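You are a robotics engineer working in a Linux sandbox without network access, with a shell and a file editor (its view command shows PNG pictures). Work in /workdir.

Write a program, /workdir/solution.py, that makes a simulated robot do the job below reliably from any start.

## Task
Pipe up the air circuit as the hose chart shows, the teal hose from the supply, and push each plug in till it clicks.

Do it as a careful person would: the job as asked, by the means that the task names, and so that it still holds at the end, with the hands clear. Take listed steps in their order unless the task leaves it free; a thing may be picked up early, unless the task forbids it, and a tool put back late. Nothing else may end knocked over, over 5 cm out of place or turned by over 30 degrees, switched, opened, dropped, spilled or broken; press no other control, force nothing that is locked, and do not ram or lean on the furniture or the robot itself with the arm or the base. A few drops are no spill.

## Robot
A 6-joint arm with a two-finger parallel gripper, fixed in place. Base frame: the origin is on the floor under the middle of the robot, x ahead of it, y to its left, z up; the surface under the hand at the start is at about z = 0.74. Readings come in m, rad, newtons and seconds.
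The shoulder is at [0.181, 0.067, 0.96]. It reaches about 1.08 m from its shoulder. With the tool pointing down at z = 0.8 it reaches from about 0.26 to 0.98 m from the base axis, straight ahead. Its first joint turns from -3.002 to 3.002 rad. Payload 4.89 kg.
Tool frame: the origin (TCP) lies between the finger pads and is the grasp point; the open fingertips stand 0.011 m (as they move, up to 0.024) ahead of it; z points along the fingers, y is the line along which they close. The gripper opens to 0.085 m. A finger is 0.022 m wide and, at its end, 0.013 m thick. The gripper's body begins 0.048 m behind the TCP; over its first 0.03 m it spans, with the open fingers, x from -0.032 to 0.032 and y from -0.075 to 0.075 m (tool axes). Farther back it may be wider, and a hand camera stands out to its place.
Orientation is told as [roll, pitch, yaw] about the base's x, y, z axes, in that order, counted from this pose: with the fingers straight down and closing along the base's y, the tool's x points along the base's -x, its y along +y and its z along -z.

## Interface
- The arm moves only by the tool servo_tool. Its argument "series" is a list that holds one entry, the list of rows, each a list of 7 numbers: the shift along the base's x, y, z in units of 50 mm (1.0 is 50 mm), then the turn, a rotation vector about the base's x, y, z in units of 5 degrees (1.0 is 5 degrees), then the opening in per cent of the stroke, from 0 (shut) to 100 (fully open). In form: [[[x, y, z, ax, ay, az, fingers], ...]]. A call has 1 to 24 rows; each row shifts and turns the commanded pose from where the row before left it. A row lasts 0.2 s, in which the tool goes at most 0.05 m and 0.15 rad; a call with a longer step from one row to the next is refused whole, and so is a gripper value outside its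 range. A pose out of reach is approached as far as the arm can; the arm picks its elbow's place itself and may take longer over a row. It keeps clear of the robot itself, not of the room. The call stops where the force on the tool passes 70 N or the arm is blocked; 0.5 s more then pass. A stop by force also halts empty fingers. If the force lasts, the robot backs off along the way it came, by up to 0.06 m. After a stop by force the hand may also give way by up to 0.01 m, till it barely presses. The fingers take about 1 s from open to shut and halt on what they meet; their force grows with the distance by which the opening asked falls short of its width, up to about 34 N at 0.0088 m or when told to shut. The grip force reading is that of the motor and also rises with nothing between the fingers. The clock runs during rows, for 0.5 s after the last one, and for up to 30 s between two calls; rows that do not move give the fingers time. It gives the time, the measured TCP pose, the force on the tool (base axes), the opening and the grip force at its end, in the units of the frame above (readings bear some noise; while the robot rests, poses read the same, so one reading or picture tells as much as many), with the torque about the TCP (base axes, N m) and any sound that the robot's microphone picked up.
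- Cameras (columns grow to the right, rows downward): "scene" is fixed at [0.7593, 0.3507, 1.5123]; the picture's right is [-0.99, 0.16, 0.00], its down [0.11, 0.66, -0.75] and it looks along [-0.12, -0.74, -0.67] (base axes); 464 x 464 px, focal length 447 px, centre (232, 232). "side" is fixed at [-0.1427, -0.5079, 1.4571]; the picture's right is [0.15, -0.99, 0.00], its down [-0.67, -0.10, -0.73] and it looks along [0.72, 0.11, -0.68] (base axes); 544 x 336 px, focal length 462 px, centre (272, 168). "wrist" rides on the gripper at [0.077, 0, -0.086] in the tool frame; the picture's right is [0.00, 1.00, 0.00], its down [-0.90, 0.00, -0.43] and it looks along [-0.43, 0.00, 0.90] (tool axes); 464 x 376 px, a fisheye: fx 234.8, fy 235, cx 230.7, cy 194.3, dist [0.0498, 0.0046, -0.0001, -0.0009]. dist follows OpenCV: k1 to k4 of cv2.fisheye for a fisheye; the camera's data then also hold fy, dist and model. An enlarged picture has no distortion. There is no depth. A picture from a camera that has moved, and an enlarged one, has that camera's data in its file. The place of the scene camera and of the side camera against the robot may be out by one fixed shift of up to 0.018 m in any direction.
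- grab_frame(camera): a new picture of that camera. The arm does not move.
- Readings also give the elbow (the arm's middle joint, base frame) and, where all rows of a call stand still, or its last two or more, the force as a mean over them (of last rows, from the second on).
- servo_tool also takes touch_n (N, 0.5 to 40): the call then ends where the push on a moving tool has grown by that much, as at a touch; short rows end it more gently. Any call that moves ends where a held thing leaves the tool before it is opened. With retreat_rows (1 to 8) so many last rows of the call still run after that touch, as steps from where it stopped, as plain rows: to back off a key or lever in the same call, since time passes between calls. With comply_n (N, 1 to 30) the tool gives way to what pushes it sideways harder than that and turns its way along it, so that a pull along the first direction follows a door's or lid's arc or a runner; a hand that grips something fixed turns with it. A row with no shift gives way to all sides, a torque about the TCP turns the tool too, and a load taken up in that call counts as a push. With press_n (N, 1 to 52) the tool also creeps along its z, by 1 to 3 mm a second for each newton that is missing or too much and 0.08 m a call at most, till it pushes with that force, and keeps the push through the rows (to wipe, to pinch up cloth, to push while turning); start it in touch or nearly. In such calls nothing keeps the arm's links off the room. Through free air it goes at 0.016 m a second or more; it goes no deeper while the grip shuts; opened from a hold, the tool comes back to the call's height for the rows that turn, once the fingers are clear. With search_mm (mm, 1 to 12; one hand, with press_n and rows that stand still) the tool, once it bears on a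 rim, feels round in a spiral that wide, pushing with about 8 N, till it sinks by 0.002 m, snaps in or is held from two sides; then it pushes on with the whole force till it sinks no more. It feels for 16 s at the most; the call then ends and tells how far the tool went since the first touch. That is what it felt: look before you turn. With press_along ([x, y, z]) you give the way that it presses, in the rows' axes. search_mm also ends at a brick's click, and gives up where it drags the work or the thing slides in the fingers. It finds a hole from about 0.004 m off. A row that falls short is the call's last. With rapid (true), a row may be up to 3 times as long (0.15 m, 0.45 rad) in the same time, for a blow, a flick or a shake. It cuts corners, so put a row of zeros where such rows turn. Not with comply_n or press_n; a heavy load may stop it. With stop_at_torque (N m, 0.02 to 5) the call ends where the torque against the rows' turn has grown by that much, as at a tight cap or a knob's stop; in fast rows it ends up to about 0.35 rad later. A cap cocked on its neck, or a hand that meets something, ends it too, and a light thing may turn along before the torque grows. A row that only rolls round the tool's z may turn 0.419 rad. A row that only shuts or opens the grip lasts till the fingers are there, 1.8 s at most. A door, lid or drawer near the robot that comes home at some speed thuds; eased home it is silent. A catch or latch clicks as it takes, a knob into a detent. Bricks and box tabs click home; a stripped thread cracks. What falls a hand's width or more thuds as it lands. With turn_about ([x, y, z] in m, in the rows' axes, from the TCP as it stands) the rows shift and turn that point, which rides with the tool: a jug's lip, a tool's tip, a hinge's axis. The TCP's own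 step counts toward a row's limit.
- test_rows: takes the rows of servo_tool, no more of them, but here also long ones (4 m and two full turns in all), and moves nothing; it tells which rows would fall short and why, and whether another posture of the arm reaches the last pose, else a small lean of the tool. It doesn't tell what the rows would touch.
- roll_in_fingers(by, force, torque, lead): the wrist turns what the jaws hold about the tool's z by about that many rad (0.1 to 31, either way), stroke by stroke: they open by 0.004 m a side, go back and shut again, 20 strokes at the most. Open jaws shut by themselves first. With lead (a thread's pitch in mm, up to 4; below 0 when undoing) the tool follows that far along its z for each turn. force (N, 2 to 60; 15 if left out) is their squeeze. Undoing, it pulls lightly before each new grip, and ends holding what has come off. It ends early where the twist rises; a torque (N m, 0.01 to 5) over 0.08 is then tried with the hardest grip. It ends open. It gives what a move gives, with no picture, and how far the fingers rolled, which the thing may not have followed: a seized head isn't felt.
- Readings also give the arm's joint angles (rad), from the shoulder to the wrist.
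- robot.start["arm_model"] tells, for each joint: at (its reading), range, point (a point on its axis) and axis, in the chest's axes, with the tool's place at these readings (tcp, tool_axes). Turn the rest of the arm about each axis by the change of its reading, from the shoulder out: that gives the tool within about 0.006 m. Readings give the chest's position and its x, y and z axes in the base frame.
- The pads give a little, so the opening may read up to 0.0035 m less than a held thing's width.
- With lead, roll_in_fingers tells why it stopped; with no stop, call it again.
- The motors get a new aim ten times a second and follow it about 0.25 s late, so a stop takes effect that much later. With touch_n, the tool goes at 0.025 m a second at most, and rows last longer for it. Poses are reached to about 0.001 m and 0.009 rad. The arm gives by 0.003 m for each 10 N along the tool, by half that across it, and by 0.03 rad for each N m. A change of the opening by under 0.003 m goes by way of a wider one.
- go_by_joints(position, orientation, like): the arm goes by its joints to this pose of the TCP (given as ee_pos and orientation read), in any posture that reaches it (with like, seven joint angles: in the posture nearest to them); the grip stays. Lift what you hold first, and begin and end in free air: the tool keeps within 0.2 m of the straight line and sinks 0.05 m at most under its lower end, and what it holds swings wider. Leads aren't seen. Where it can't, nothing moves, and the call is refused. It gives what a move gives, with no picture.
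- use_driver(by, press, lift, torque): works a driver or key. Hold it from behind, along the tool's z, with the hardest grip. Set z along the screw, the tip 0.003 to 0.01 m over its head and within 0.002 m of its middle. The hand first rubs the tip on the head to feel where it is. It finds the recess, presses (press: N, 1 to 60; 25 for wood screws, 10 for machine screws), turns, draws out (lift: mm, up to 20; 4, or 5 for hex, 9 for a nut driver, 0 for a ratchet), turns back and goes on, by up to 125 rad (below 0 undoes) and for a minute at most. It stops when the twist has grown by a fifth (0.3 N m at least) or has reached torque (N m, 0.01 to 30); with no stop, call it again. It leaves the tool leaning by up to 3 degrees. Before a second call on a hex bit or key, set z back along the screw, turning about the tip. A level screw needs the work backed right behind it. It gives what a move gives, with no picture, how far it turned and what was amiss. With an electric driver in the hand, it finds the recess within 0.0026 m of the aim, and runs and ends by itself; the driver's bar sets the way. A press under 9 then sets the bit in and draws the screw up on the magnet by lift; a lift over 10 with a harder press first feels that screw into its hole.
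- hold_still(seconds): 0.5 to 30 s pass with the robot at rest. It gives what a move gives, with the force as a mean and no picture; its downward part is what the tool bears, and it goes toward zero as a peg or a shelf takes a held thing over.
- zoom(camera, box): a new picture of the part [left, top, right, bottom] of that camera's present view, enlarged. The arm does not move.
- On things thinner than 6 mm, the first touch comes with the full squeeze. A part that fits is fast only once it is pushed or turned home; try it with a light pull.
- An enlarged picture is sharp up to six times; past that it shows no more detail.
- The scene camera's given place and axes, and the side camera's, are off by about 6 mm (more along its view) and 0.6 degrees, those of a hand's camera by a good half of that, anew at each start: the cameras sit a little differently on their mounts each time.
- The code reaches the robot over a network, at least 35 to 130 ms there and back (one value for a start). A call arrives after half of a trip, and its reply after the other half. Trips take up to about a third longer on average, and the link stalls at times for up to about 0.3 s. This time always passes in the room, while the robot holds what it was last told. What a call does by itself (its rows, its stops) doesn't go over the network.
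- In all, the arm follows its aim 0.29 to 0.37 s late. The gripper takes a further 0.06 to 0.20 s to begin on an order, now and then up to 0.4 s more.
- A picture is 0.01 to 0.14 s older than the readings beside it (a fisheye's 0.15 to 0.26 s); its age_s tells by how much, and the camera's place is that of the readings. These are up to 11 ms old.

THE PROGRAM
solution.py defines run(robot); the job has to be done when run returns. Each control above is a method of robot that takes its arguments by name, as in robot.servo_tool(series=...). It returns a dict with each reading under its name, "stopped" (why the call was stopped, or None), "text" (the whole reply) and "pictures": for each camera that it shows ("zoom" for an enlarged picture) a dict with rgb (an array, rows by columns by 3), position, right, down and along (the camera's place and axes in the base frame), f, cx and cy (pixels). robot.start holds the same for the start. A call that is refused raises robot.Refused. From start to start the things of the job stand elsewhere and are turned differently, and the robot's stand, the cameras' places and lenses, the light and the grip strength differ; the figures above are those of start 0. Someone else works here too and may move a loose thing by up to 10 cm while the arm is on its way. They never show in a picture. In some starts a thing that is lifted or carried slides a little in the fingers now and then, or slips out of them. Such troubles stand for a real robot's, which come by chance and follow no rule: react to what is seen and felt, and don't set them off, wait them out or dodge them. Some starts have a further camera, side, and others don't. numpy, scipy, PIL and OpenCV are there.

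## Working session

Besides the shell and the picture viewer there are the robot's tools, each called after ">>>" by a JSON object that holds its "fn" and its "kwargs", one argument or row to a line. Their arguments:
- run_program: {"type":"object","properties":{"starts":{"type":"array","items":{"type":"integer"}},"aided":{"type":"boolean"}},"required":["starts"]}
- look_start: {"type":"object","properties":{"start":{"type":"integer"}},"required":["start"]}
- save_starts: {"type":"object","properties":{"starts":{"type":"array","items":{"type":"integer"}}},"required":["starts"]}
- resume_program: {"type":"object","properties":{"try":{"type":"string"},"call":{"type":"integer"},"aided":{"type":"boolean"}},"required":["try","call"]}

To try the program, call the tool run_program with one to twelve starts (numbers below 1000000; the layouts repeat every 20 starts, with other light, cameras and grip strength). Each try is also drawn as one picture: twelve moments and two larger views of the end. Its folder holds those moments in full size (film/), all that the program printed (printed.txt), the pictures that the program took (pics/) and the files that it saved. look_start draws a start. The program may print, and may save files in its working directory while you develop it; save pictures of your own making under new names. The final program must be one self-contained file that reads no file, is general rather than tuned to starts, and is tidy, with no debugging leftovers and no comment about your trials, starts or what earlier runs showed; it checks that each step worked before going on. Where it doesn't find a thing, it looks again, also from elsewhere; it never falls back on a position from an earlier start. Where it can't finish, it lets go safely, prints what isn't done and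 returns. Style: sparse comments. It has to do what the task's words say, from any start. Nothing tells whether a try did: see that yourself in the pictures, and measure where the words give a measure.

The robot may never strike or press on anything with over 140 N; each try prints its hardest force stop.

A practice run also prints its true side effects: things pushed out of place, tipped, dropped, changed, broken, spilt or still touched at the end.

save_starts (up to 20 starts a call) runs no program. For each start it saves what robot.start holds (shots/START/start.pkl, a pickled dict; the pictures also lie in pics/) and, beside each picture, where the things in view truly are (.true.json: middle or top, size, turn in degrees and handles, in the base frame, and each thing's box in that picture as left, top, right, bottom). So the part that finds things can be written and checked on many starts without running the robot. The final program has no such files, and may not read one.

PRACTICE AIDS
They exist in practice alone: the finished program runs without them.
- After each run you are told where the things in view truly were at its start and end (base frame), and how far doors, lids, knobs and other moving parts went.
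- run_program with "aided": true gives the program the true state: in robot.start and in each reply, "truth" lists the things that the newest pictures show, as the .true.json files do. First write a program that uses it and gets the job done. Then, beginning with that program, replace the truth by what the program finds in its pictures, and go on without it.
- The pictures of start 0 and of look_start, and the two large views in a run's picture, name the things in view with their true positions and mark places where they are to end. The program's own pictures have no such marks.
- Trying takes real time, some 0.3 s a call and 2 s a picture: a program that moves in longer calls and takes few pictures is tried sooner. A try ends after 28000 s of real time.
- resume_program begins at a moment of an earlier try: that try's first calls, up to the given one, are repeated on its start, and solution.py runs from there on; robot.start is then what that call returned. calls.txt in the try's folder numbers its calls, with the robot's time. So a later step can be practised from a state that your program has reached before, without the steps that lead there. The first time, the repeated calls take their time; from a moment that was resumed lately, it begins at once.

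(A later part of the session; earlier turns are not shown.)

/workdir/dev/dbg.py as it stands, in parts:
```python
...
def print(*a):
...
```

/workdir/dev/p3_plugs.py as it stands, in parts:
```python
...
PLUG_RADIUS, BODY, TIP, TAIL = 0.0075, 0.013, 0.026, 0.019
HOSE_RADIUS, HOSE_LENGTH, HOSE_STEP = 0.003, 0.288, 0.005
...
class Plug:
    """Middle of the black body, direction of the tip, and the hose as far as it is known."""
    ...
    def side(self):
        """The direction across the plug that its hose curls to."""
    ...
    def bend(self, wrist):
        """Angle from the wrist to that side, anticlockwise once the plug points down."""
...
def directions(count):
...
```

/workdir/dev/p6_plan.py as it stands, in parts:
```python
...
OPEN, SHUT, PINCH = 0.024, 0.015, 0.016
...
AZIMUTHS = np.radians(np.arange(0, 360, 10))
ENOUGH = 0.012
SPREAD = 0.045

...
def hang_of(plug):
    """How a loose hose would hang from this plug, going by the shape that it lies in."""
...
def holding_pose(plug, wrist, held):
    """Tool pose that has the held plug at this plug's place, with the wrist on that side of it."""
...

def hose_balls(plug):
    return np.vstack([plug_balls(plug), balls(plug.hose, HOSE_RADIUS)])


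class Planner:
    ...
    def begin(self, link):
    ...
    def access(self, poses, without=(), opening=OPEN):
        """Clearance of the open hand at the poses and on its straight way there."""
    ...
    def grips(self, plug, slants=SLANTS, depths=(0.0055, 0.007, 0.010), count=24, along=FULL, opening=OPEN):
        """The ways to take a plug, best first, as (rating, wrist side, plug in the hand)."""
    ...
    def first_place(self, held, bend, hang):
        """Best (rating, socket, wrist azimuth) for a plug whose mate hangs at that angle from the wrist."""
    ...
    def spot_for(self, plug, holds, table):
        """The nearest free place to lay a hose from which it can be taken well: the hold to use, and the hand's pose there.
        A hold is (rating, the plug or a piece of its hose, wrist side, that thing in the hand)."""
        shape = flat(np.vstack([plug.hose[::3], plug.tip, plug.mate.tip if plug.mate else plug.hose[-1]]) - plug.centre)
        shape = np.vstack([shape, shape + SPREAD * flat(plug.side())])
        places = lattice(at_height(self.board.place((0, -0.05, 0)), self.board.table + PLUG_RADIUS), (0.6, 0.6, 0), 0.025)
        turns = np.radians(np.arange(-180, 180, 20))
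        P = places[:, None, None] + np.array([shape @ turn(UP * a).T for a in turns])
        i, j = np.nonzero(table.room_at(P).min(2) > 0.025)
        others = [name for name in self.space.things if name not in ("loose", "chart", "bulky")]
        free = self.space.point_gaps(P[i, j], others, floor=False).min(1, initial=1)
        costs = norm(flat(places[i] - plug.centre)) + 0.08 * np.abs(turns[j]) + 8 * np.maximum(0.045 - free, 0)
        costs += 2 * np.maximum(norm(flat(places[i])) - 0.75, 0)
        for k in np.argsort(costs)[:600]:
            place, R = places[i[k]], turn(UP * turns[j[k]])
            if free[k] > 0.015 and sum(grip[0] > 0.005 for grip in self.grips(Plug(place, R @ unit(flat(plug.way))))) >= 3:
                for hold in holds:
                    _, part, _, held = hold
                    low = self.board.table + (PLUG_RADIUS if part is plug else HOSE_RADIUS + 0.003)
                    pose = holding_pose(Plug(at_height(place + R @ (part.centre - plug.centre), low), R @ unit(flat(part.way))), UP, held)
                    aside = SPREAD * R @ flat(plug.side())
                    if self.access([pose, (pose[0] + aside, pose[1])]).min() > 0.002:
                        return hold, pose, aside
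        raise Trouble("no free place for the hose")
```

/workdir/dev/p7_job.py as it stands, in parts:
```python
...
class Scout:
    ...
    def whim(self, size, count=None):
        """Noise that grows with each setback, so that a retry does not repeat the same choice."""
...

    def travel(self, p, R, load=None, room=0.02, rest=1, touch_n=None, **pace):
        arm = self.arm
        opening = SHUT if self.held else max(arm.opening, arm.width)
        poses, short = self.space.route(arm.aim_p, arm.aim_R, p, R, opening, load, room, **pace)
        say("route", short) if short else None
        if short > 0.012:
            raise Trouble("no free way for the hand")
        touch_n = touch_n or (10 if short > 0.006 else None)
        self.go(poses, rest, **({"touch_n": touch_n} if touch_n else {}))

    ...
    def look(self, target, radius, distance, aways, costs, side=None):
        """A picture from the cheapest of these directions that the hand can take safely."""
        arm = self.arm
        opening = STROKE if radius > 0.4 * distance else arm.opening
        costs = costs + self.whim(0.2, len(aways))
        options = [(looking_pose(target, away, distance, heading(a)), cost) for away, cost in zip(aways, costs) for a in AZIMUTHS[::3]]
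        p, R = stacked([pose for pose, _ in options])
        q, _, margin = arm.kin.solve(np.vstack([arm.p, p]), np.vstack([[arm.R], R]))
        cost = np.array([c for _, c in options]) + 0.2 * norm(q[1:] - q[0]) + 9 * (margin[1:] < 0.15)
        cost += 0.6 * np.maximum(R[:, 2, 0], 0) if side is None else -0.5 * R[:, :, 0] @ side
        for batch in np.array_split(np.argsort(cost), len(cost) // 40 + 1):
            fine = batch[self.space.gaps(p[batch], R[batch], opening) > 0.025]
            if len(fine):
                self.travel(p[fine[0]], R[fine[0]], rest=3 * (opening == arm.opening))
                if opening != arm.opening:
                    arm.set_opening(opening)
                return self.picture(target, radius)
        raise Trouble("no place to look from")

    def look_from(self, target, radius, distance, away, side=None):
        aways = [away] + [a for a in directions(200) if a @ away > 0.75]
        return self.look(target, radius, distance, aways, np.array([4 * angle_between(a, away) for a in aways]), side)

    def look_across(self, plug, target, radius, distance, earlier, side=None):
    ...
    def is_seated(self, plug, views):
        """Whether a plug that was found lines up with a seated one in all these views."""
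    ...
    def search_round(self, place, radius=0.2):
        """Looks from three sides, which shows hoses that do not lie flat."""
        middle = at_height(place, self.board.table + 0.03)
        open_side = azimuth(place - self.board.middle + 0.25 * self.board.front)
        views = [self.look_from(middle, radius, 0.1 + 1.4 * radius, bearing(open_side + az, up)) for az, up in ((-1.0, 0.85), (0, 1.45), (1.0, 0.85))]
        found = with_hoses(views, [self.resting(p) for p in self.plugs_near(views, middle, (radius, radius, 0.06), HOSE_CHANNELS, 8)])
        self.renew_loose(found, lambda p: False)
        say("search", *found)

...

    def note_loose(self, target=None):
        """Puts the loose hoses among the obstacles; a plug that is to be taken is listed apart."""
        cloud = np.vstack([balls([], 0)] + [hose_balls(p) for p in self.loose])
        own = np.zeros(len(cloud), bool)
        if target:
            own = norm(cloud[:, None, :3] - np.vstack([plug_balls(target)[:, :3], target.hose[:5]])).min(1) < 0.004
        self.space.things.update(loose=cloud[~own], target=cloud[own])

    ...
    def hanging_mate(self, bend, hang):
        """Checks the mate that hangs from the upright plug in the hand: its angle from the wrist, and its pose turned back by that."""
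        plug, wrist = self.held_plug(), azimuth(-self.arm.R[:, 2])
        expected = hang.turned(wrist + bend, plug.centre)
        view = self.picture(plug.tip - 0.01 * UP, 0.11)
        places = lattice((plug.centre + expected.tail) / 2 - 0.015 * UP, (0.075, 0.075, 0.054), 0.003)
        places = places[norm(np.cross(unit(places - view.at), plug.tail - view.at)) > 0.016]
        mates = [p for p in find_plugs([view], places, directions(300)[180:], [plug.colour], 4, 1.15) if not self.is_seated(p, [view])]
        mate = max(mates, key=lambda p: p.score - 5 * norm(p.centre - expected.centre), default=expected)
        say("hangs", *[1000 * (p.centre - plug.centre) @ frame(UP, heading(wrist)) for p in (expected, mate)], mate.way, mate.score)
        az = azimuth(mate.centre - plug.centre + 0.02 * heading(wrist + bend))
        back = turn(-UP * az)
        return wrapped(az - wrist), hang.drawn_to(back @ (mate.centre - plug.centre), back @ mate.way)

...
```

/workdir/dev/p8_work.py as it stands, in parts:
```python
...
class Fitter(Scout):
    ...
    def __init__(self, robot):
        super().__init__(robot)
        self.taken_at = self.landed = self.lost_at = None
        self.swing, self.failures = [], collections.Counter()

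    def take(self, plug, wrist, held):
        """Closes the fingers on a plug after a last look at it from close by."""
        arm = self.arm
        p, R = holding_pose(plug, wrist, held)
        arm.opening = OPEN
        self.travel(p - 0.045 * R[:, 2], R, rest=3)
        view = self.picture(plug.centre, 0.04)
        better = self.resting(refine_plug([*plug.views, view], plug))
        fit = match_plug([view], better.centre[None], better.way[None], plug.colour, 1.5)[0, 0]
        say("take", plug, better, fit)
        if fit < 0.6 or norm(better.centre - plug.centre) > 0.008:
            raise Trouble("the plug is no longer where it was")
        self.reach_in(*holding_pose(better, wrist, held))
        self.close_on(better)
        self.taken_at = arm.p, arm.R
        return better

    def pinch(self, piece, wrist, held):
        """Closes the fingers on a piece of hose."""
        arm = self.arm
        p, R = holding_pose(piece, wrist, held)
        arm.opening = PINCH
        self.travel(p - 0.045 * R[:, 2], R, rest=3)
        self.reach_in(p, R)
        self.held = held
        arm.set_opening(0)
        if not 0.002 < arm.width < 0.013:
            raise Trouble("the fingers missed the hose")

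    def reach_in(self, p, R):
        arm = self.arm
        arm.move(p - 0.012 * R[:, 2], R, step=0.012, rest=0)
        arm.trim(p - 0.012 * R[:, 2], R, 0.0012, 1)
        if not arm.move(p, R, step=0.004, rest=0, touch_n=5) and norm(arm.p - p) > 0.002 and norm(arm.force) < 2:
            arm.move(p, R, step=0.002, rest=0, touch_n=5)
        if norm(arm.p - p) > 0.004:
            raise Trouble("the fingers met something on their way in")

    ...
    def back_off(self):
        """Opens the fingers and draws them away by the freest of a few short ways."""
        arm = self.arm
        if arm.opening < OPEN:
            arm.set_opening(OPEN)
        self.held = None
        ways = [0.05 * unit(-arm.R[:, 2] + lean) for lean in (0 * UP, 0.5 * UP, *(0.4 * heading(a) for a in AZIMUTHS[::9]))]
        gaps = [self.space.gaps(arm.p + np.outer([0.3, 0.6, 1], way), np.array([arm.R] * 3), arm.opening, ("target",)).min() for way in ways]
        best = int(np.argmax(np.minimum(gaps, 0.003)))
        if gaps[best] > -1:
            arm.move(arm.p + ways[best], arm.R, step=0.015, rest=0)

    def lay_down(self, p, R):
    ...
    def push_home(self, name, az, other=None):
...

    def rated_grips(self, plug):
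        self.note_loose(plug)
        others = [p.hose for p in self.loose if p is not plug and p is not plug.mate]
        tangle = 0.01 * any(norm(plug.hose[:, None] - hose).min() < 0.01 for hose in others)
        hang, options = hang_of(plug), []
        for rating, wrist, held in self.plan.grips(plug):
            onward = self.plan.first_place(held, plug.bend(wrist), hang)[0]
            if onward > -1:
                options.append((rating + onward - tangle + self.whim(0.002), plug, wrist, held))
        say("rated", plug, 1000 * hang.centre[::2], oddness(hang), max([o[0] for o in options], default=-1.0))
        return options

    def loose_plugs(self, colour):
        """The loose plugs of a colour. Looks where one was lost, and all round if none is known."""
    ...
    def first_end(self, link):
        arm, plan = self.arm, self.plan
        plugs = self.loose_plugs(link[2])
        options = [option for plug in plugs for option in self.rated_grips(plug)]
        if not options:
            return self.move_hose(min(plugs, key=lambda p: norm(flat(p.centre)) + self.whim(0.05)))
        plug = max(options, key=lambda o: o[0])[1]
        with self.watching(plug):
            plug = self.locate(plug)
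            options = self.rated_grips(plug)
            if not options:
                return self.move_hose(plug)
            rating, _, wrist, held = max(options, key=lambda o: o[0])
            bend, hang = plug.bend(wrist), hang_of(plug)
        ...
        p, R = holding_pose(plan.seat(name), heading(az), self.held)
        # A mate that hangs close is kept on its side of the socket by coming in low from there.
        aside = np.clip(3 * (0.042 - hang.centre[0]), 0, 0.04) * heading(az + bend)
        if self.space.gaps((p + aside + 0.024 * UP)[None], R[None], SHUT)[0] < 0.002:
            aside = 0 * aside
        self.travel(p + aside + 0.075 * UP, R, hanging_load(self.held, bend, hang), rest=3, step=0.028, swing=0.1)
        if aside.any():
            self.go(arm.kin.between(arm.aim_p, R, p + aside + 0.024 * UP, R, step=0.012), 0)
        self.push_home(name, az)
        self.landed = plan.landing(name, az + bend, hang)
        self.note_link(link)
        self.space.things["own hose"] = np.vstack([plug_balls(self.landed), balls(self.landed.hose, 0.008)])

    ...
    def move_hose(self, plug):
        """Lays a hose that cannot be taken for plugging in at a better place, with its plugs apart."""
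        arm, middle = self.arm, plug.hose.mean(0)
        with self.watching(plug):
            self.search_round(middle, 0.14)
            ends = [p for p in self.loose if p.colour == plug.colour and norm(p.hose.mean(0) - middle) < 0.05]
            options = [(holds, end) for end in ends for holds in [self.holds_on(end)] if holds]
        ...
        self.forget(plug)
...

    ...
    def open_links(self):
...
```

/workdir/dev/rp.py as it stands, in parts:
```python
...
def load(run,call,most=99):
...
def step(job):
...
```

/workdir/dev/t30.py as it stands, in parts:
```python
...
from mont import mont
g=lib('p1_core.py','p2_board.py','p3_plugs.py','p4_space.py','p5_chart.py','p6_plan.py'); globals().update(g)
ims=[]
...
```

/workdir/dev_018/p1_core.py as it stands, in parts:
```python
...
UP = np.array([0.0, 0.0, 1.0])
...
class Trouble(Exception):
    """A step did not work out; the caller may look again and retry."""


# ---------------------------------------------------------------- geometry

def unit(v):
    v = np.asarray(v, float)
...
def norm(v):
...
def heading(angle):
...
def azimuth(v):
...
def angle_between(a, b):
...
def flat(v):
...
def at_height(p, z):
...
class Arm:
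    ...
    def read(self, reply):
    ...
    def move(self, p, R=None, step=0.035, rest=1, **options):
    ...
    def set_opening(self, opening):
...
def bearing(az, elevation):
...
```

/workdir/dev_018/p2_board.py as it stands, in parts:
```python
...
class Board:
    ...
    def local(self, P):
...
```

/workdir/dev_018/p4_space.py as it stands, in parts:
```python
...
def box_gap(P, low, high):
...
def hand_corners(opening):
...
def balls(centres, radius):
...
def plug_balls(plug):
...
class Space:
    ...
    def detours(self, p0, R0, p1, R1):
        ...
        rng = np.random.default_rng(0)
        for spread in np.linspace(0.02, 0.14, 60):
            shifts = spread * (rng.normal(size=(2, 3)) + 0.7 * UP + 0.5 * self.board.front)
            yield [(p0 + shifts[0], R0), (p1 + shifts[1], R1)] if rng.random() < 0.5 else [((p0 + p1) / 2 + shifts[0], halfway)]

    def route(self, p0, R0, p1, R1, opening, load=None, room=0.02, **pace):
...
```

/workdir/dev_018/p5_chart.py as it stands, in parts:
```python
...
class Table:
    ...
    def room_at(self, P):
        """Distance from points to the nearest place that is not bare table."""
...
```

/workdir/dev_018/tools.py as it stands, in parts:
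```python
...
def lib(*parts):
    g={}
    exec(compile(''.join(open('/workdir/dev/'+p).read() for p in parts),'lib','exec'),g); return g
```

```bash
cd /workdir && rm -rf dev_020 && cp -r dev dev_020 && python3 - <<'EOF'
import re
def sub(f,a,b,n=1):
    s=open(f).read(); assert s.count(a)>=1,(f,a); assert n!=1 or s.count(a)==1,(f,a,s.count(a)); open(f,'w').write(s.replace(a,b))
p4,p6,p7,p8=('dev/'+x for x in ('p4_space.py','p6_plan.py','p7_job.py','p8_work.py'))
# routes
sub(p4,'''        for spread in np.linspace(0.02, 0.14, 60):
            shifts = spread * (rng.normal(size=(2, 3)) + 0.7 * UP + 0.5 * self.board.front)
            yield [(p0 + shifts[0], R0), (p1 + shifts[1], R1)] if rng.random() < 0.5 else [((p0 + p1) / 2 + shifts[0], halfway)]
''','''        for spread in np.linspace(0.02, 0.14, 40):
            shifts = spread * (rng.normal(size=(3, 3)) + 0.7 * UP + 0.5 * self.board.front)
            out, middle, back = (p0 + shifts[0], R0), ((p0 + p1) / 2 + shifts[1], halfway), (p1 + shifts[2], R1)
            yield from ([middle], [out, back], [out, (at_height(middle[0], max(top, self.board.origin[2] + 0.2) + spread), R0), back])
''')
# spot
sub(p6,"SPREAD = 0.045","SPREAD = 0.07")
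sub(p6,'''        shape = np.vstack([shape, shape + SPREAD * flat(plug.side())])
''','''        shape = np.vstack([shape + s * SPREAD * flat(plug.side()) for s in (0, 0.5, 1)])
''')
sub(p6,'''        i, j = np.nonzero(table.room_at(P).min(2) > 0.025)
''','''        room = table.room_at(P).min(2)
        i, j = np.nonzero(room > 0.02)
''')
sub(p6,'''        costs += 2 * np.maximum(norm(flat(places[i])) - 0.75, 0)
''','''        costs += 2 * np.maximum(norm(flat(places[i])) - 0.75, 0) + 6 * np.maximum(0.055 - room[i, j], 0)
''')
sub(p6,'''                    low = self.board.table + (PLUG_RADIUS if part is plug else HOSE_RADIUS + 0.003)
                    pose = holding_pose(Plug(at_height(place + R @ (part.centre - plug.centre), low), R @ unit(flat(part.way))), UP, held)
                    aside = SPREAD * R @ flat(plug.side())
                    if self.access([pose, (pose[0] + aside, pose[1])]).min() > 0.002:
                        return hold, pose, aside
''','''                    p, grasp = holding_pose(Plug(place + R @ flat(part.centre - plug.centre), R @ unit(flat(part.way))), UP, held)
                    p[2] += max(self.board.table + 0.001 - (p + hand_corners(SHUT) @ grasp.T)[..., 2].min(), 0)
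                    aside = SPREAD * R @ flat(plug.side())
                    if self.access([(p, grasp), (p + aside, grasp)]).min() > 0.002:
                        return hold, (p, grasp), aside
''')
sub(p6,'''def hose_balls(plug):
    return np.vstack([plug_balls(plug), balls(plug.hose, HOSE_RADIUS)])
''','''def hose_balls(plug, give=0.0):
    """A plug and its hose; the fingers may push the plug aside by the give, and the hose twice as far."""
    return np.vstack([plug_balls(plug) - [0, 0, 0, give], balls(plug.hose, HOSE_RADIUS - 2 * give)])
''')
# scout
sub(p7,'''    def travel(self, p, R, load=None, room=0.02, rest=1, touch_n=None, **pace):
        arm = self.arm
''','''    def travel(self, p, R, load=None, room=0.02, rest=1, touch_n=None, **pace):
        arm = self.arm
''')
sub(p7,'''            raise Trouble("no free way for the hand")
        touch_n = touch_n or (10 if short > 0.006 else None)
''','''            raise NoWay("no free way for the hand")
        touch_n = touch_n or (6 if short > 0.002 else None)
''')
sub('dev/p1_core.py','''    """A step did not work out; the caller may look again and retry."""
''','''    """A step did not work out; the caller may look again and retry."""


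class NoWay(Trouble):
    """No safe way leads to a pose, and the arm has not moved."""
''')
sub(p7,'''        for batch in np.array_split(np.argsort(cost), len(cost) // 40 + 1):
            fine = batch[self.space.gaps(p[batch], R[batch], opening) > 0.025]
            if len(fine):
                self.travel(p[fine[0]], R[fine[0]], rest=3 * (opening == arm.opening))
''','''        batches = (b[self.space.gaps(p[b], R[b], opening) > 0.025] for b in np.array_split(np.argsort(cost), len(cost) // 40 + 1))
        for k in itertools.islice((fine[0] for fine in batches if len(fine)), 4):
            with contextlib.suppress(NoWay):
                self.travel(p[k], R[k], rest=3 * (opening == arm.opening))
''')
sub(p7,'''    def look_from(self, target, radius, distance, away, side=None):
        aways = [away] + [a for a in directions(200) if a @ away > 0.75]
        return self.look(target, radius, distance, aways, np.array([4 * angle_between(a, away) for a in aways]), side)
''','''    def look_from(self, target, radius, distance, away, side=None, earlier=()):
        aways = np.array([away] + [a for a in directions(200) if a[2] > 0.4])
        costs = 4 * np.arccos(np.clip(aways @ away, -1, 1))
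        for view in earlier:
            costs += 25 * np.maximum(aways @ unit(view.at - target) - 0.85, 0)
        return self.look(target, radius, distance, aways, costs, side)
''')
sub(p7,'''        views = [self.look_from(middle, radius, 0.1 + 1.4 * radius, bearing(open_side + az, up)) for az, up in ((-1.0, 0.85), (0, 1.45), (1.0, 0.85))]
''','''        views = []
        for az, elevation in ((0, 1.45), (-1.0, 0.85), (1.0, 0.85)):
            views.append(self.look_from(middle, radius, 0.1 + 1.4 * radius, bearing(open_side + az, elevation), earlier=views))
''')
sub(p7,'''    def note_loose(self, target=None):
        """Puts the loose hoses among the obstacles; a plug that is to be taken is listed apart."""
        cloud = np.vstack([balls([], 0)] + [hose_balls(p) for p in self.loose])
''','''    def note_loose(self, target=None, give=0.0):
        """Puts the loose hoses among the obstacles; a plug that is to be taken is listed apart."""
        cloud = np.vstack([balls([], 0)] + [hose_balls(p, give) for p in self.loose])
''')
sub(p7,'''        az = azimuth(mate.centre - plug.centre + 0.02 * heading(wrist + bend))
''','''        az = azimuth((mate.centre - plug.centre) * hang.centre[0] / 0.05 + 0.02 * heading(wrist + bend))
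''')
# fitter
sub(p8,'''        self.swing, self.failures = [], collections.Counter()
''','''        self.swing, self.failures, self.moves = [], collections.Counter(), 0
''')
sub(p8,'''        arm.opening = OPEN
        self.travel(p - 0.045 * R[:, 2], R, rest=3)
        view''','''        self.face(p, R, OPEN)
        view''')
sub(p8,'''        arm.opening = PINCH
        self.travel(p - 0.045 * R[:, 2], R, rest=3)
''','''        self.face(p, R, PINCH)
''')
sub(p8,'''    def reach_in(self, p, R):
''','''    def face(self, p, R, opening):
        if abs(self.arm.opening - opening) > 0.001:
            self.arm.set_opening(opening)
        self.travel(p - 0.045 * R[:, 2], R, rest=3)

    def reach_in(self, p, R):
''')
sub(p8,'''        ways = [0.05 * unit(-arm.R[:, 2] + lean) for lean in (0 * UP, 0.5 * UP, *(0.4 * heading(a) for a in AZIMUTHS[::9]))]
        gaps = [self.space.gaps(arm.p + np.outer([0.3, 0.6, 1], way), np.array([arm.R] * 3), arm.opening, ("target",)).min() for way in ways]
        best = int(np.argmax(np.minimum(gaps, 0.003)))
        if gaps[best] > -1:
            arm.move(arm.p + ways[best], arm.R, step=0.015, rest=0)
''','''        leans = (0 * UP, 0.5 * UP, *(0.4 * heading(a) for a in AZIMUTHS[::9]))
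        ways = np.array([length * unit(lean - arm.R[:, 2]) for length in (0.05, 0.035, 0.02) for lean in leans])
        gaps = [self.space.gaps(arm.p + np.outer([0.3, 0.6, 1], way), np.array([arm.R] * 3), arm.opening, ("target",), least_margin=0).min() for way in ways]
        arm.move(arm.p + ways[np.argmax(np.minimum(gaps, 0.003) + 0.3 * norm(ways).round(3))], arm.R, step=0.015, rest=0)
''')
sub(p8,'''    def rated_grips(self, plug):
        self.note_loose(plug)
''','''    def rated_grips(self, plug):
        """The ways to take a loose plug for plugging in. Poor ones count only once laying the hose anew has not helped."""
        self.note_loose(plug, 0.002 * min(self.moves, 2))
''')
sub(p8,'''        hang, options = hang_of(plug), []
        for rating, wrist, held in self.plan.grips(plug):
            onward = self.plan.first_place(held, plug.bend(wrist), hang)[0]
            if onward > -1:
                options.append((rating + onward - tangle + self.whim(0.002), plug, wrist, held))
''','''        hang, options = hang_of(plug), []
        for rating, wrist, held in self.plan.grips(plug):
            rating += self.plan.first_place(held, plug.bend(wrist), hang)[0] - 0.3 * max(0.035 - hang.centre[0], 0)
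            if rating > (-0.5 if self.moves else 0.007):
                options.append((rating - tangle + self.whim(0.002), plug, wrist, held))
''')
sub(p8,'''        if not options:
            return self.move_hose(min(plugs''','''        if not options or self.setbacks % 4 == 3:
            return self.move_hose(min(plugs''')
sub(p8,'''        arm, middle = self.arm, plug.hose.mean(0)
''','''        arm, middle = self.arm, plug.hose.mean(0)
        self.moves += 1
''')
sub(p8,'''        self.push_home(name, az)
        self.landed = plan.landing''','''        self.push_home(name, az)
        self.moves, self.landed = 0, plan.landing''')
EOF
./build.sh; python3 dev/lint.py | grep -v "unused local"; cat > dev/t33.py <<'EOF'
from rp import *
for a in sys.argv[1:]:
    run,call,n=a.split(':'); print('==',a); t=time.time()
    job=load(run,int(call),int(n)); job.moves=getattr(job,'moves',int(call)>130 and '17' in run); step(job); print(time.time()-t)
EOF
python3 dev/t33.py 020_start3:164:3 019_start16:136:4 020_start17:139:1 020_start17:168:1 020_start17:120:0 020_start7:168:0
```

```text
2013 solution.py
unused def persistent_id
unused def persistent_load
attr? 1988 self __dict__
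attr? 829 arm min
== 020_start3:164:3
   ## rated <t [236.8 39.2 -65. ] [0.56 0.83 0. ] s0.90 m> [ 26.08 -36.34] 0.41 -1.0
   ## rated <t [215.4 40.6 -65. ] [-0.24 0.97 0. ] s0.99 m> [ 27.88 -41.77] 0.37 -1.0
   ## search <t [215.6 43.3 -65. ] [-0.18 0.98 0. ] s1.07 m> <t [237.4 40.1 -65. ] [0.52 0.85 0. ] s1.11 m>
   ## stage 0.0019 <t [237.4 40.1 -65. ] [0.52 0.85 0. ] s1.11 m> <- [201.8 -24.8 -52.6] [-0.47 -0.87 0.15] s0.00> <held [ 5.3 21.9] t68.0 s0.00> [291.62 -23.42 -45.13]
END Trouble('the fingers missed the hose')
15.761963367462158
== 019_start16:136:4
   ## scan <y [-273.1 35.3 -65. ] [0.77 0.64 0. ] s1.02 m> <y [-274.5 64.2 -65. ] [0.85 0.53 0. ] s1.06 m>
   ## rated <y [-273.1 35.3 -65. ] [0.77 0.64 0. ] s1.02 m> [ 8.86 -29.19] 1 -1.0
   ## rated <y [-274.5 64.2 -65. ] [0.85 0.53 0. ] s1.06 m> [ 53.97 -32.16] 0.33 -1.0
   ## search <y [-275.7 63.3 -65. ] [0.87 0.5 0. ] s1.30 m> <y [-273.1 35.1 -65. ] [0.81 0.59 0. ] s1.32 m>
   ## stage 0.0042 <y [-275.7 63.3 -65. ] [0.87 0.5 0. ] s1.30 m> <- [-321.1 20.2 -61.3] [0.71 0.7 0.02] s0.00> <held [ 5.3 21.9] t68.0 s0.00> [-390.62 21.59 -45.13]
END Trouble('the fingers missed the hose')
17.936988830566406
== 020_start17:139:1
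   ## scan <y [-280.9 126.7 -65. ] [-0.59 0.8 0. ] s1.28 m> <y [-335.6 73.6 -65. ] [-0.8 0.6 0. ] s1.14 m>
   ## rated <y [-280.9 126.7 -65. ] [-0.59 0.8 0. ] s1.28 m> [ 52.16 -27.12] 1 -1.0
   ## rated <y [-335.6 73.6 -65. ] [-0.8 0.6 0. ] s1.14 m> [ 49.13 -32.05] 1 -1.0
END Done()
2.283599853515625
== 020_start17:168:1
   ## scan <y [-459.7 92.7 -65. ] [-0.89 0.45 0. ] s0.97 m> <y [-419.5 148. -65. ] [-0.78 0.63 0. ] s1.27 m>
   ## rated <y [-459.7 92.7 -65. ] [-0.89 0.45 0. ] s0.97 m> [ 45.53 -29.97] 1 -1.0
   ## rated <y [-419.5 148. -65. ] [-0.78 0.63 0. ] s1.27 m> [ 50.39 -29.83] 1 -1.0
   ## rated <y [ 37.8 -35.8 -65. ] [-1. -0.09 0. ] s0.93> [ 151.9 -156.83] 1 -1.0
END Done()
3.3242483139038086
== 020_start17:120:0
   ## rated <y [-132.5 138.8 -65. ] [-0.56 0.83 0. ] s1.13 m> [ 44.77 -28.54] 1 -1.0
   ## rated <y [-179.8 102.4 -65. ] [-0.55 0.84 0. ] s1.05 m> [ 43.42 -33.58] 1 -1.0
END Done()
0.6283512115478516
== 020_start7:168:0
END Done()
0.4478585720062256
```

```bash
cd /workdir && cat > dev/t36.py <<'EOF'
from rp import *
job=load('020_start17',139,1); job.moves=1
job.plan.begin(job.open_links()[0]); print(job.plan.link)
ps=job.loose_plugs('yellow')
for p in ps:
    print(fmt(p), np.round(job.board.local(p.hose[::4])*1000)[:,:2].tolist())
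    for give in (0,0.002,0.003,0.004):
        job.note_loose(p,give); gs=job.plan.grips(p)
        print(give,[(round(r,4),fmt(h),round(job.plan.first_place(h,p.bend(w),hang_of(p))[0],4)) for r,w,h in gs])
    job.space.things['loose']=balls([],0); gs=job.plan.grips(p)
    print('none',[(round(r,4),fmt(h),round(job.plan.first_place(h,p.bend(w),hang_of(p))[0],4)) for r,w,h in gs])
EOF
python3 dev/t36.py
```

```text
('B', 'PULL', 'yellow')
   ## scan <y [-280.9 126.7 -65. ] [-0.59 0.8 0. ] s1.28 m> <y [-335.6 73.6 -65. ] [-0.8 0.6 0. ] s1.14 m>
<y [-280.9  126.7  -65. ] [-0.59  0.8   0.  ] s1.28 m> [[-270.0, 111.0], [-259.0, 94.0], [-261.0, 75.0], [-272.0, 59.0], [-290.0, 50.0], [-309.0, 54.0], [-323.0, 68.0], [-324.0, 88.0], [-312.0, 103.0], [-293.0, 108.0], [-276.0, 98.0], [-268.0, 80.0], [-272.0, 61.0], [-288.0, 50.0], [-308.0, 52.0]]
0 []
0.002 []
0.003 [(np.float64(0.0005), '<held [-5.4 19.8] t40.0 s0.00>', np.float64(0.0003)), (np.float64(-0.0003), '<held [-4.6 20.3] t48.0 s0.00>', np.float64(-0.0005)), (np.float64(-0.0014), '<held [-2.5 21.1] t58.0 s0.00>', np.float64(-0.0041)), (np.float64(-0.0019), '<held [ 2.6 21.9] t68.0 s0.00>', np.float64(-0.0013))]
0.004 [(np.float64(0.0025), '<held [-5.4 19.8] t40.0 s0.00>', np.float64(0.0003)), (np.float64(0.0017), '<held [-4.6 20.3] t48.0 s0.00>', np.float64(-0.0005)), (np.float64(0.0006), '<held [-2.5 21.1] t58.0 s0.00>', np.float64(-0.0041)), (np.float64(0.0001), '<held [ 2.6 21.9] t68.0 s0.00>', np.float64(-0.0013))]
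none [(np.float64(0.0082), '<held [-4.6 20.3] t48.0 s0.00>', np.float64(-0.0005)), (np.float64(0.0071), '<held [-2.5 21.1] t58.0 s0.00>', np.float64(-0.0041)), (np.float64(0.0065), '<held [-5.4 19.8] t40.0 s0.00>', np.float64(0.0003)), (np.float64(0.0061), '<held [ 2.6 21.9] t68.0 s0.00>', np.float64(-0.0013))]
<y [-335.6   73.6  -65. ] [-0.8  0.6  0. ] s1.14 m> [[-320.0, 61.0], [-303.0, 51.0], [-284.0, 52.0], [-270.0, 66.0], [-269.0, 85.0], [-279.0, 102.0], [-298.0, 108.0], [-316.0, 100.0], [-326.0, 83.0], [-320.0, 64.0], [-305.0, 52.0], [-285.0, 51.0], [-269.0, 62.0], [-259.0, 80.0], [-261.0, 99.0]]
0 []
0.002 []
0.003 [(np.float64(-0.0034), '<held [ 2.6 21.9] t68.0 s0.00>', np.float64(0.009))]
0.004 [(np.float64(0.0015), '<held [-5.4 19.8] t40.0 s0.00>', np.float64(0.0179)), (np.float64(0.0007), '<held [-4.6 20.3] t48.0 s0.00>', np.float64(0.0179)), (np.float64(0.0007), '<held [-5.7 19.3] t32.0 s0.00>', np.float64(0.0179)), (np.float64(-0.0004), '<held [-2.5 21.1] t58.0 s0.00>', np.float64(0.0179)), (np.float64(-0.0014), '<held [ 2.6 21.9] t68.0 s0.00>', np.float64(0.009))]
none [(np.float64(0.009), '<held [-5.4 19.8] t40.0 s0.00>', np.float64(0.0179)), (np.float64(0.0082), '<held [-4.6 20.3] t48.0 s0.00>', np.float64(0.0179)), (np.float64(0.0081), '<held [-5.7 19.3] t32.0 s0.00>', np.float64(0.0179)), (np.float64(0.0071), '<held [-2.5 21.1] t58.0 s0.00>', np.float64(0.0179)), (np.float64(0.0061), '<held [ 2.6 21.9] t68.0 s0.00>', np.float64(0.009))]
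```

```bash
cd /workdir && cat > dev/sub.py <<'EOF'
def sub(f,a,b,n=1):
    f='/workdir/dev/'+{1:'p1_core.py',2:'p2_board.py',3:'p3_plugs.py',4:'p4_space.py',5:'p5_chart.py',6:'p6_plan.py',7:'p7_job.py',8:'p8_work.py',9:'dbg.py'}[f]
    s=open(f).read(); assert s.count(a)==n,(f,a,s.count(a)); open(f,'w').write(s.replace(a,b))
EOF
cd dev && python3 - <<'EOF'
from sub import sub
sub(8,"self.note_loose(plug, 0.002 * min(self.moves, 2))","self.note_loose(plug, (0, 0.003, 0.004)[min(self.moves, 2)])")
sub(7,"[p for p in plugs if not self.is_seated(p, [view])])","[p for p in plugs if self.board.off_plate(p.centre) > 0 and not self.is_seated(p, [view])])")
sub(2,'''        return (P - self.origin) @ self.axes
''','''        return (P - self.origin) @ self.axes

    def off_plate(self, P):
        return box_gap(self.local(P)[..., :2], PLATE[0:4:2], PLATE[1::2])
''')
sub(8,"box_gap(self.board.local(place)[:2], PLATE[0:4:2], PLATE[1::2]) < 0.12","self.board.off_plate(place) < 0.12")
sub(6,'''        u, v, _ = self.board.local(point)
        return self.board.origin[2] + PLATE[4] if PLATE[0] < u < PLATE[1] and PLATE[2] < v < PLATE[3] else self.board.table
''','''        return self.board.table if self.board.off_plate(point) > 0 else self.board.origin[2] + PLATE[4]
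''')
sub(4,'''PLATE = (-0.197, 0.178, -0.130, 0.059, -0.0425)
''','')
sub(2,'''SOCKET_HEIGHT = 0.0725
''','''SOCKET_HEIGHT = 0.0725
PLATE = (-0.197, 0.178, -0.130, 0.059, -0.0425)
''')
sub(4,'''def box_gap(P, low, high):
    d = np.maximum(low - P, P - high)
    return norm(np.maximum(d, 0)) + np.minimum(d.max(-1), 0)


def box_corners(low, high):
    return np.array(list(itertools.product(*zip(low, high))))


''','')
sub(1,'''def eased(count):''','''def box_gap(P, low, high):
    d = np.maximum(low - P, P - high)
    return norm(np.maximum(d, 0)) + np.minimum(d.max(-1), 0)


def box_corners(low, high):
    return np.array(list(itertools.product(*zip(low, high))))


def eased(count):''')
sub(8,"MOST_SETBACKS = 6","MOST_SETBACKS = 8")
EOF
cd .. && ./build.sh && python3 dev/t33.py 020_start17:139:1 020_start17:168:1
```

```text
2015 solution.py
== 020_start17:139:1
   ## scan <y [-280.9 126.7 -65. ] [-0.59 0.8 0. ] s1.28 m> <y [-335.6 73.6 -65. ] [-0.8 0.6 0. ] s1.14 m>
   ## rated <y [-280.9 126.7 -65. ] [-0.59 0.8 0. ] s1.28 m> [ 52.16 -27.12] 1 0.001
   ## rated <y [-335.6 73.6 -65. ] [-0.8 0.6 0. ] s1.14 m> [ 49.13 -32.05] 1 0.0059
END Done()
10.617137670516968
== 020_start17:168:1
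   ## scan <y [-459.7 92.7 -65. ] [-0.89 0.45 0. ] s0.97 m> <y [-419.5 148. -65. ] [-0.78 0.63 0. ] s1.27 m>
   ## rated <y [-459.7 92.7 -65. ] [-0.89 0.45 0. ] s0.97 m> [ 45.53 -29.97] 1 -1.0
   ## rated <y [-419.5 148. -65. ] [-0.78 0.63 0. ] s1.27 m> [ 50.39 -29.83] 1 -0.0024
   ## rated <y [ 37.8 -35.8 -65. ] [-1. -0.09 0. ] s0.93> [ 151.9 -156.83] 1 -1.0
END Done()
6.501443147659302
```

>>> {"fn": "run_program", "kwargs": {
  "starts": [27,37,23,28,36,34],
  "aided": true
}}

```text
start 27: the program ran to its end; ended at 766 s after 298 calls; force stops 0; side effects: none; picture: runs/021_start27/film.png
truly, at the start (base frame, m): teal hose middle [0.786, -0.161, 0.744]; hose plug middle [0.708, -0.116, 0.747], turned -109.0 degrees; hose plug middle [0.688, -0.173, 0.747], turned -108.0 degrees; yellow hose middle [1.053, -0.191, 0.744]; hose plug middle [1.02, -0.101, 0.747], turned -142.0 degrees; hose plug middle [0.973, -0.138, 0.747], turned -142.0 degrees; yellow hose middle [0.514, -0.546, 0.759]; hose plug middle [0.431, -0.498, 0.747], turned -96.0 degrees; hose plug middle [0.423, -0.557, 0.748], turned -97.0 degrees; yellow hose middle [0.4, -0.536, 0.744]; hose plug middle [0.344, -0.458, 0.747], turned -126.0 degrees; hose plug middle [0.309, -0.507, 0.747], turned -126.0 degrees
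truly, at the end (base frame, m): teal hose middle [0.712, -0.297, 0.908]; hose plug middle [0.679, -0.318, 0.822], turned 140.0 degrees; hose plug middle [0.743, -0.254, 0.822], turned 68.0 degrees; yellow hose middle [0.628, -0.442, 0.907]; hose plug middle [0.629, -0.495, 0.822], turned 66.0 degrees; hose plug middle [0.615, -0.382, 0.822], turned -61.0 degrees; yellow hose middle [0.732, -0.341, 0.9]; hose plug middle [0.648, -0.35, 0.822], turned 150.0 degrees; hose plug middle [0.802, -0.321, 0.822], turned 31.0 degrees; yellow hose middle [0.729, -0.4, 0.912]; hose plug middle [0.753, -0.371, 0.821], turned -137.0 degrees; hose plug middle [0.7, -0.423, 0.822], turned -170.0 degrees
Setback: the hose is out of reach
All hoses are plugged in as the chart shows.
real 945 s, cpu 187 s, pics 66, seated 8

start 37: the program ran to its end; ended at 1950 s after 602 calls; force stops 0; side effects: none; picture: runs/021_start37/film.png
truly, at the start (base frame, m): teal hose middle [0.689, -0.127, 0.744]; hose plug middle [0.621, -0.085, 0.747], turned -122.0 degrees; hose plug middle [0.589, -0.136, 0.747], turned -122.0 degrees; yellow hose middle [0.921, -0.068, 0.744]; hose plug middle [0.845, -0.01, 0.747], turned -109.0 degrees; hose plug middle [0.825, -0.067, 0.747], turned -109.0 degrees; yellow hose middle [0.448, -0.349, 0.751]; hose plug middle [0.417, -0.31, 0.747], turned -98.0 degrees; hose plug middle [0.409, -0.369, 0.747], turned -97.0 degrees; yellow hose middle [0.437, -0.722, 0.744]; hose plug middle [0.392, -0.638, 0.747], turned -134.0 degrees; hose plug middle [0.351, -0.681, 0.747], turned -134.0 degrees; hose chart middle [0.87, -0.501, 0.873], turned -155.0 degrees
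truly, at the end (base frame, m): teal hose middle [0.658, -0.245, 0.9]; hose plug middle [0.643, -0.282, 0.822], turned -80.0 degrees; hose plug middle [0.707, -0.219, 0.822], turned -130.0 degrees; yellow hose middle [0.69, -0.305, 0.906]; hose plug middle [0.767, -0.286, 0.822], turned 155.0 degrees; hose plug middle [0.612, -0.314, 0.822], turned -179.0 degrees; yellow hose middle [0.568, -0.38, 0.847]; hose plug middle [0.58, -0.347, 0.822], turned -111.0 degrees; hose plug middle [0.571, -0.39, 0.802], turned -116.0 degrees; yellow hose middle [0.69, -0.361, 0.911]; hose plug middle [0.665, -0.388, 0.822], turned 44.0 degrees; hose plug middle [0.718, -0.336, 0.822], turned -60.0 degrees; hose chart middle [0.87, -0.501, 0.873], turned -155.0 degrees
Setback: the fingers met something on their way in
Setback: the fingers do not hold a plug
Setback: the fingers met something on their way in
Setback: the plug is no longer where it was
Setback: the fingers met something on their way in
Setback: the fingers do not hold a plug
Setback: the fingers met something on their way in
Setback: the fingers do not hold a plug
Setback: the fingers met something on their way in
Setback: the move was cut short (stopped in row 1: the force on the tool changed by as much as was asked)
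Setback: the move was cut short (stopped in row 1: the force on the tool changed by as much as was asked)
Setback: the move was cut short (stopped in row 1: the force on the tool changed by as much as was asked)
Setback: the move was cut short (stopped in row 1: the force on the tool changed by as much as was asked)
Setback: the move was cut short (stopped in row 1: the force on the tool changed by as much as was asked)
Setback: the move was cut short (stopped in row 1: the force on the tool changed by as much as was asked)
Setback: the move was cut short (stopped in row 1: the force on the tool changed by as much as was asked)
Setback: the move was cut short (stopped in row 1: the force on the tool changed by as much as was asked)
Setback: the move was cut short (stopped in row 2: the force on the tool changed by as much as was asked)
Not done: the yellow hose from B to PULL.
real 2465 s, cpu 705 s, pics 141, seated 7

start 23: the program ran to its end; ended at 702 s after 268 calls; force stops 0; side effects: none; picture: runs/021_start23/film.png
truly, at the start (base frame, m): teal hose middle [0.719, -0.193, 0.752]; hose plug middle [0.679, -0.116, 0.748], turned 13.0 degrees; hose plug middle [0.66, -0.13, 0.749], turned 56.0 degrees; yellow hose middle [0.803, -0.08, 0.744]; hose plug middle [0.805, 0.014, 0.747], turned -163.0 degrees; hose plug middle [0.749, -0.001, 0.747], turned -163.0 degrees; yellow hose middle [0.303, -0.509, 0.744]; hose plug middle [0.323, -0.416, 0.747], turned -174.0 degrees; hose plug middle [0.263, -0.422, 0.747], turned -174.0 degrees; yellow hose middle [0.356, -0.682, 0.744]; hose plug middle [0.325, -0.592, 0.747], turned -142.0 degrees; hose plug middle [0.277, -0.629, 0.747], turned -142.0 degrees
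truly, at the end (base frame, m): teal hose middle [0.606, -0.255, 0.911]; hose plug middle [0.637, -0.219, 0.822], turned 141.0 degrees; hose plug middle [0.573, -0.283, 0.822], turned -159.0 degrees; yellow hose middle [0.621, -0.363, 0.911]; hose plug middle [0.594, -0.389, 0.822], turned 27.0 degrees; hose plug middle [0.647, -0.336, 0.822], turned -72.0 degrees; yellow hose middle [0.625, -0.308, 0.904]; hose plug middle [0.696, -0.286, 0.822], turned -155.0 degrees; hose plug middle [0.542, -0.315, 0.822], turned -61.0 degrees; yellow hose middle [0.523, -0.407, 0.907]; hose plug middle [0.523, -0.46, 0.822], turned 69.0 degrees; hose plug middle [0.509, -0.347, 0.822], turned -62.0 degrees
All hoses are plugged in as the chart shows.
real 904 s, cpu 151 s, pics 57, seated 8

start 28: the program ran to its end; ended at 750 s after 272 calls; force stops 0; side effects: none; picture: runs/021_start28/film.png
truly, at the start (base frame, m): teal hose middle [0.678, -0.102, 0.748]; hose plug middle [0.63, -0.081, 0.747], turned -137.0 degrees; hose plug middle [0.585, -0.121, 0.747], turned -137.0 degrees; yellow hose middle [0.938, -0.11, 0.744]; hose plug middle [0.864, -0.048, 0.747], turned -112.0 degrees; hose plug middle [0.842, -0.104, 0.747], turned -112.0 degrees; yellow hose middle [0.395, -0.424, 0.744]; hose plug middle [0.384, -0.328, 0.747], turned -139.0 degrees; hose plug middle [0.339, -0.368, 0.747], turned -139.0 degrees; yellow hose middle [0.309, -0.489, 0.744]; hose plug middle [0.258, -0.408, 0.747], turned -130.0 degrees; hose plug middle [0.22, -0.455, 0.747], turned -130.0 degrees
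truly, at the end (base frame, m): teal hose middle [0.597, -0.209, 0.88]; hose plug middle [0.608, -0.247, 0.822], turned 42.0 degrees; hose plug middle [0.671, -0.184, 0.822], turned -84.0 degrees; yellow hose middle [0.558, -0.372, 0.907]; hose plug middle [0.558, -0.424, 0.822], turned 69.0 degrees; hose plug middle [0.544, -0.311, 0.822], turned -59.0 degrees; yellow hose middle [0.644, -0.255, 0.891]; hose plug middle [0.577, -0.279, 0.822], turned 176.0 degrees; hose plug middle [0.732, -0.251, 0.822], turned 83.0 degrees; yellow hose middle [0.654, -0.325, 0.912]; hose plug middle [0.629, -0.353, 0.822], turned 49.0 degrees; hose plug middle [0.682, -0.3, 0.822], turned -69.0 degrees
All hoses are plugged in as the chart shows.
real 969 s, cpu 191 s, pics 60, seated 8

start 36: the program ran to its end; ended at 752 s after 275 calls; force stops 0; side effects: none; picture: runs/021_start36/film.png
truly, at the start (base frame, m): teal hose middle [0.59, -0.209, 0.745]; hose plug middle [0.562, -0.122, 0.747], turned -151.0 degrees; hose plug middle [0.509, -0.151, 0.747], turned -151.0 degrees; yellow hose middle [0.822, -0.301, 0.744]; hose plug middle [0.821, -0.205, 0.747], turned -161.0 degrees; hose plug middle [0.764, -0.224, 0.747], turned -161.0 degrees; yellow hose middle [0.306, -0.552, 0.744]; hose plug middle [0.221, -0.502, 0.747], turned -99.0 degrees; hose plug middle [0.23, -0.526, 0.747], turned -110.0 degrees; yellow hose middle [0.329, -0.797, 0.744]; hose plug middle [0.265, -0.726, 0.747], turned -120.0 degrees; hose plug middle [0.235, -0.778, 0.747], turned -120.0 degrees
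truly, at the end (base frame, m): teal hose middle [0.523, -0.318, 0.908]; hose plug middle [0.502, -0.353, 0.822], turned -18.0 degrees; hose plug middle [0.566, -0.29, 0.822], turned -90.0 degrees; yellow hose middle [0.551, -0.434, 0.912]; hose plug middle [0.576, -0.406, 0.822], turned -125.0 degrees; hose plug middle [0.523, -0.46, 0.822], turned -170.0 degrees; yellow hose middle [0.444, -0.478, 0.901]; hose plug middle [0.438, -0.418, 0.822], turned 89.0 degrees; hose plug middle [0.453, -0.53, 0.822], turned -167.0 degrees; yellow hose middle [0.553, -0.378, 0.902]; hose plug middle [0.471, -0.385, 0.822], turned 161.0 degrees; hose plug middle [0.626, -0.357, 0.822], turned 48.0 degrees
All hoses are plugged in as the chart shows.
real 931 s, cpu 170 s, pics 57, seated 8

start 34: the program ran to its end; ended at 703 s after 261 calls; force stops 0; side effects: none; picture: runs/021_start34/film.png
truly, at the start (base frame, m): teal hose middle [0.769, -0.087, 0.744]; hose plug middle [0.756, -0.001, 0.747], turned -165.0 degrees; hose plug middle [0.698, -0.017, 0.747], turned -165.0 degrees; yellow hose middle [0.91, -0.061, 0.744]; hose plug middle [0.915, 0.034, 0.747], turned -164.0 degrees; hose plug middle [0.857, 0.018, 0.747], turned -164.0 degrees; yellow hose middle [0.27, -0.366, 0.744]; hose plug middle [0.254, -0.272, 0.747], turned -152.0 degrees; hose plug middle [0.201, -0.3, 0.747], turned -152.0 degrees; yellow hose middle [0.302, -0.477, 0.744]; hose plug middle [0.23, -0.415, 0.747], turned -112.0 degrees; hose plug middle [0.207, -0.47, 0.747], turned -112.0 degrees; hose chart middle [0.653, -0.431, 0.873], turned -150.0 degrees
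truly, at the end (base frame, m): teal hose middle [0.622, -0.12, 0.904]; hose plug middle [0.636, -0.078, 0.822], turned 120.0 degrees; hose plug middle [0.573, -0.141, 0.822], turned 121.0 degrees; yellow hose middle [0.625, -0.168, 0.903]; hose plug middle [0.696, -0.145, 0.822], turned -151.0 degrees; hose plug middle [0.541, -0.173, 0.822], turned -41.0 degrees; yellow hose middle [0.62, -0.222, 0.911]; hose plug middle [0.594, -0.248, 0.822], turned 7.0 degrees; hose plug middle [0.646, -0.195, 0.822], turned -69.0 degrees; yellow hose middle [0.519, -0.264, 0.908]; hose plug middle [0.523, -0.318, 0.822], turned 68.0 degrees; hose plug middle [0.509, -0.206, 0.822], turned -30.0 degrees
Setback: the plug is no longer where it was
All hoses are plugged in as the chart shows.
real 901 s, cpu 154 s, pics 57, seated 8
```

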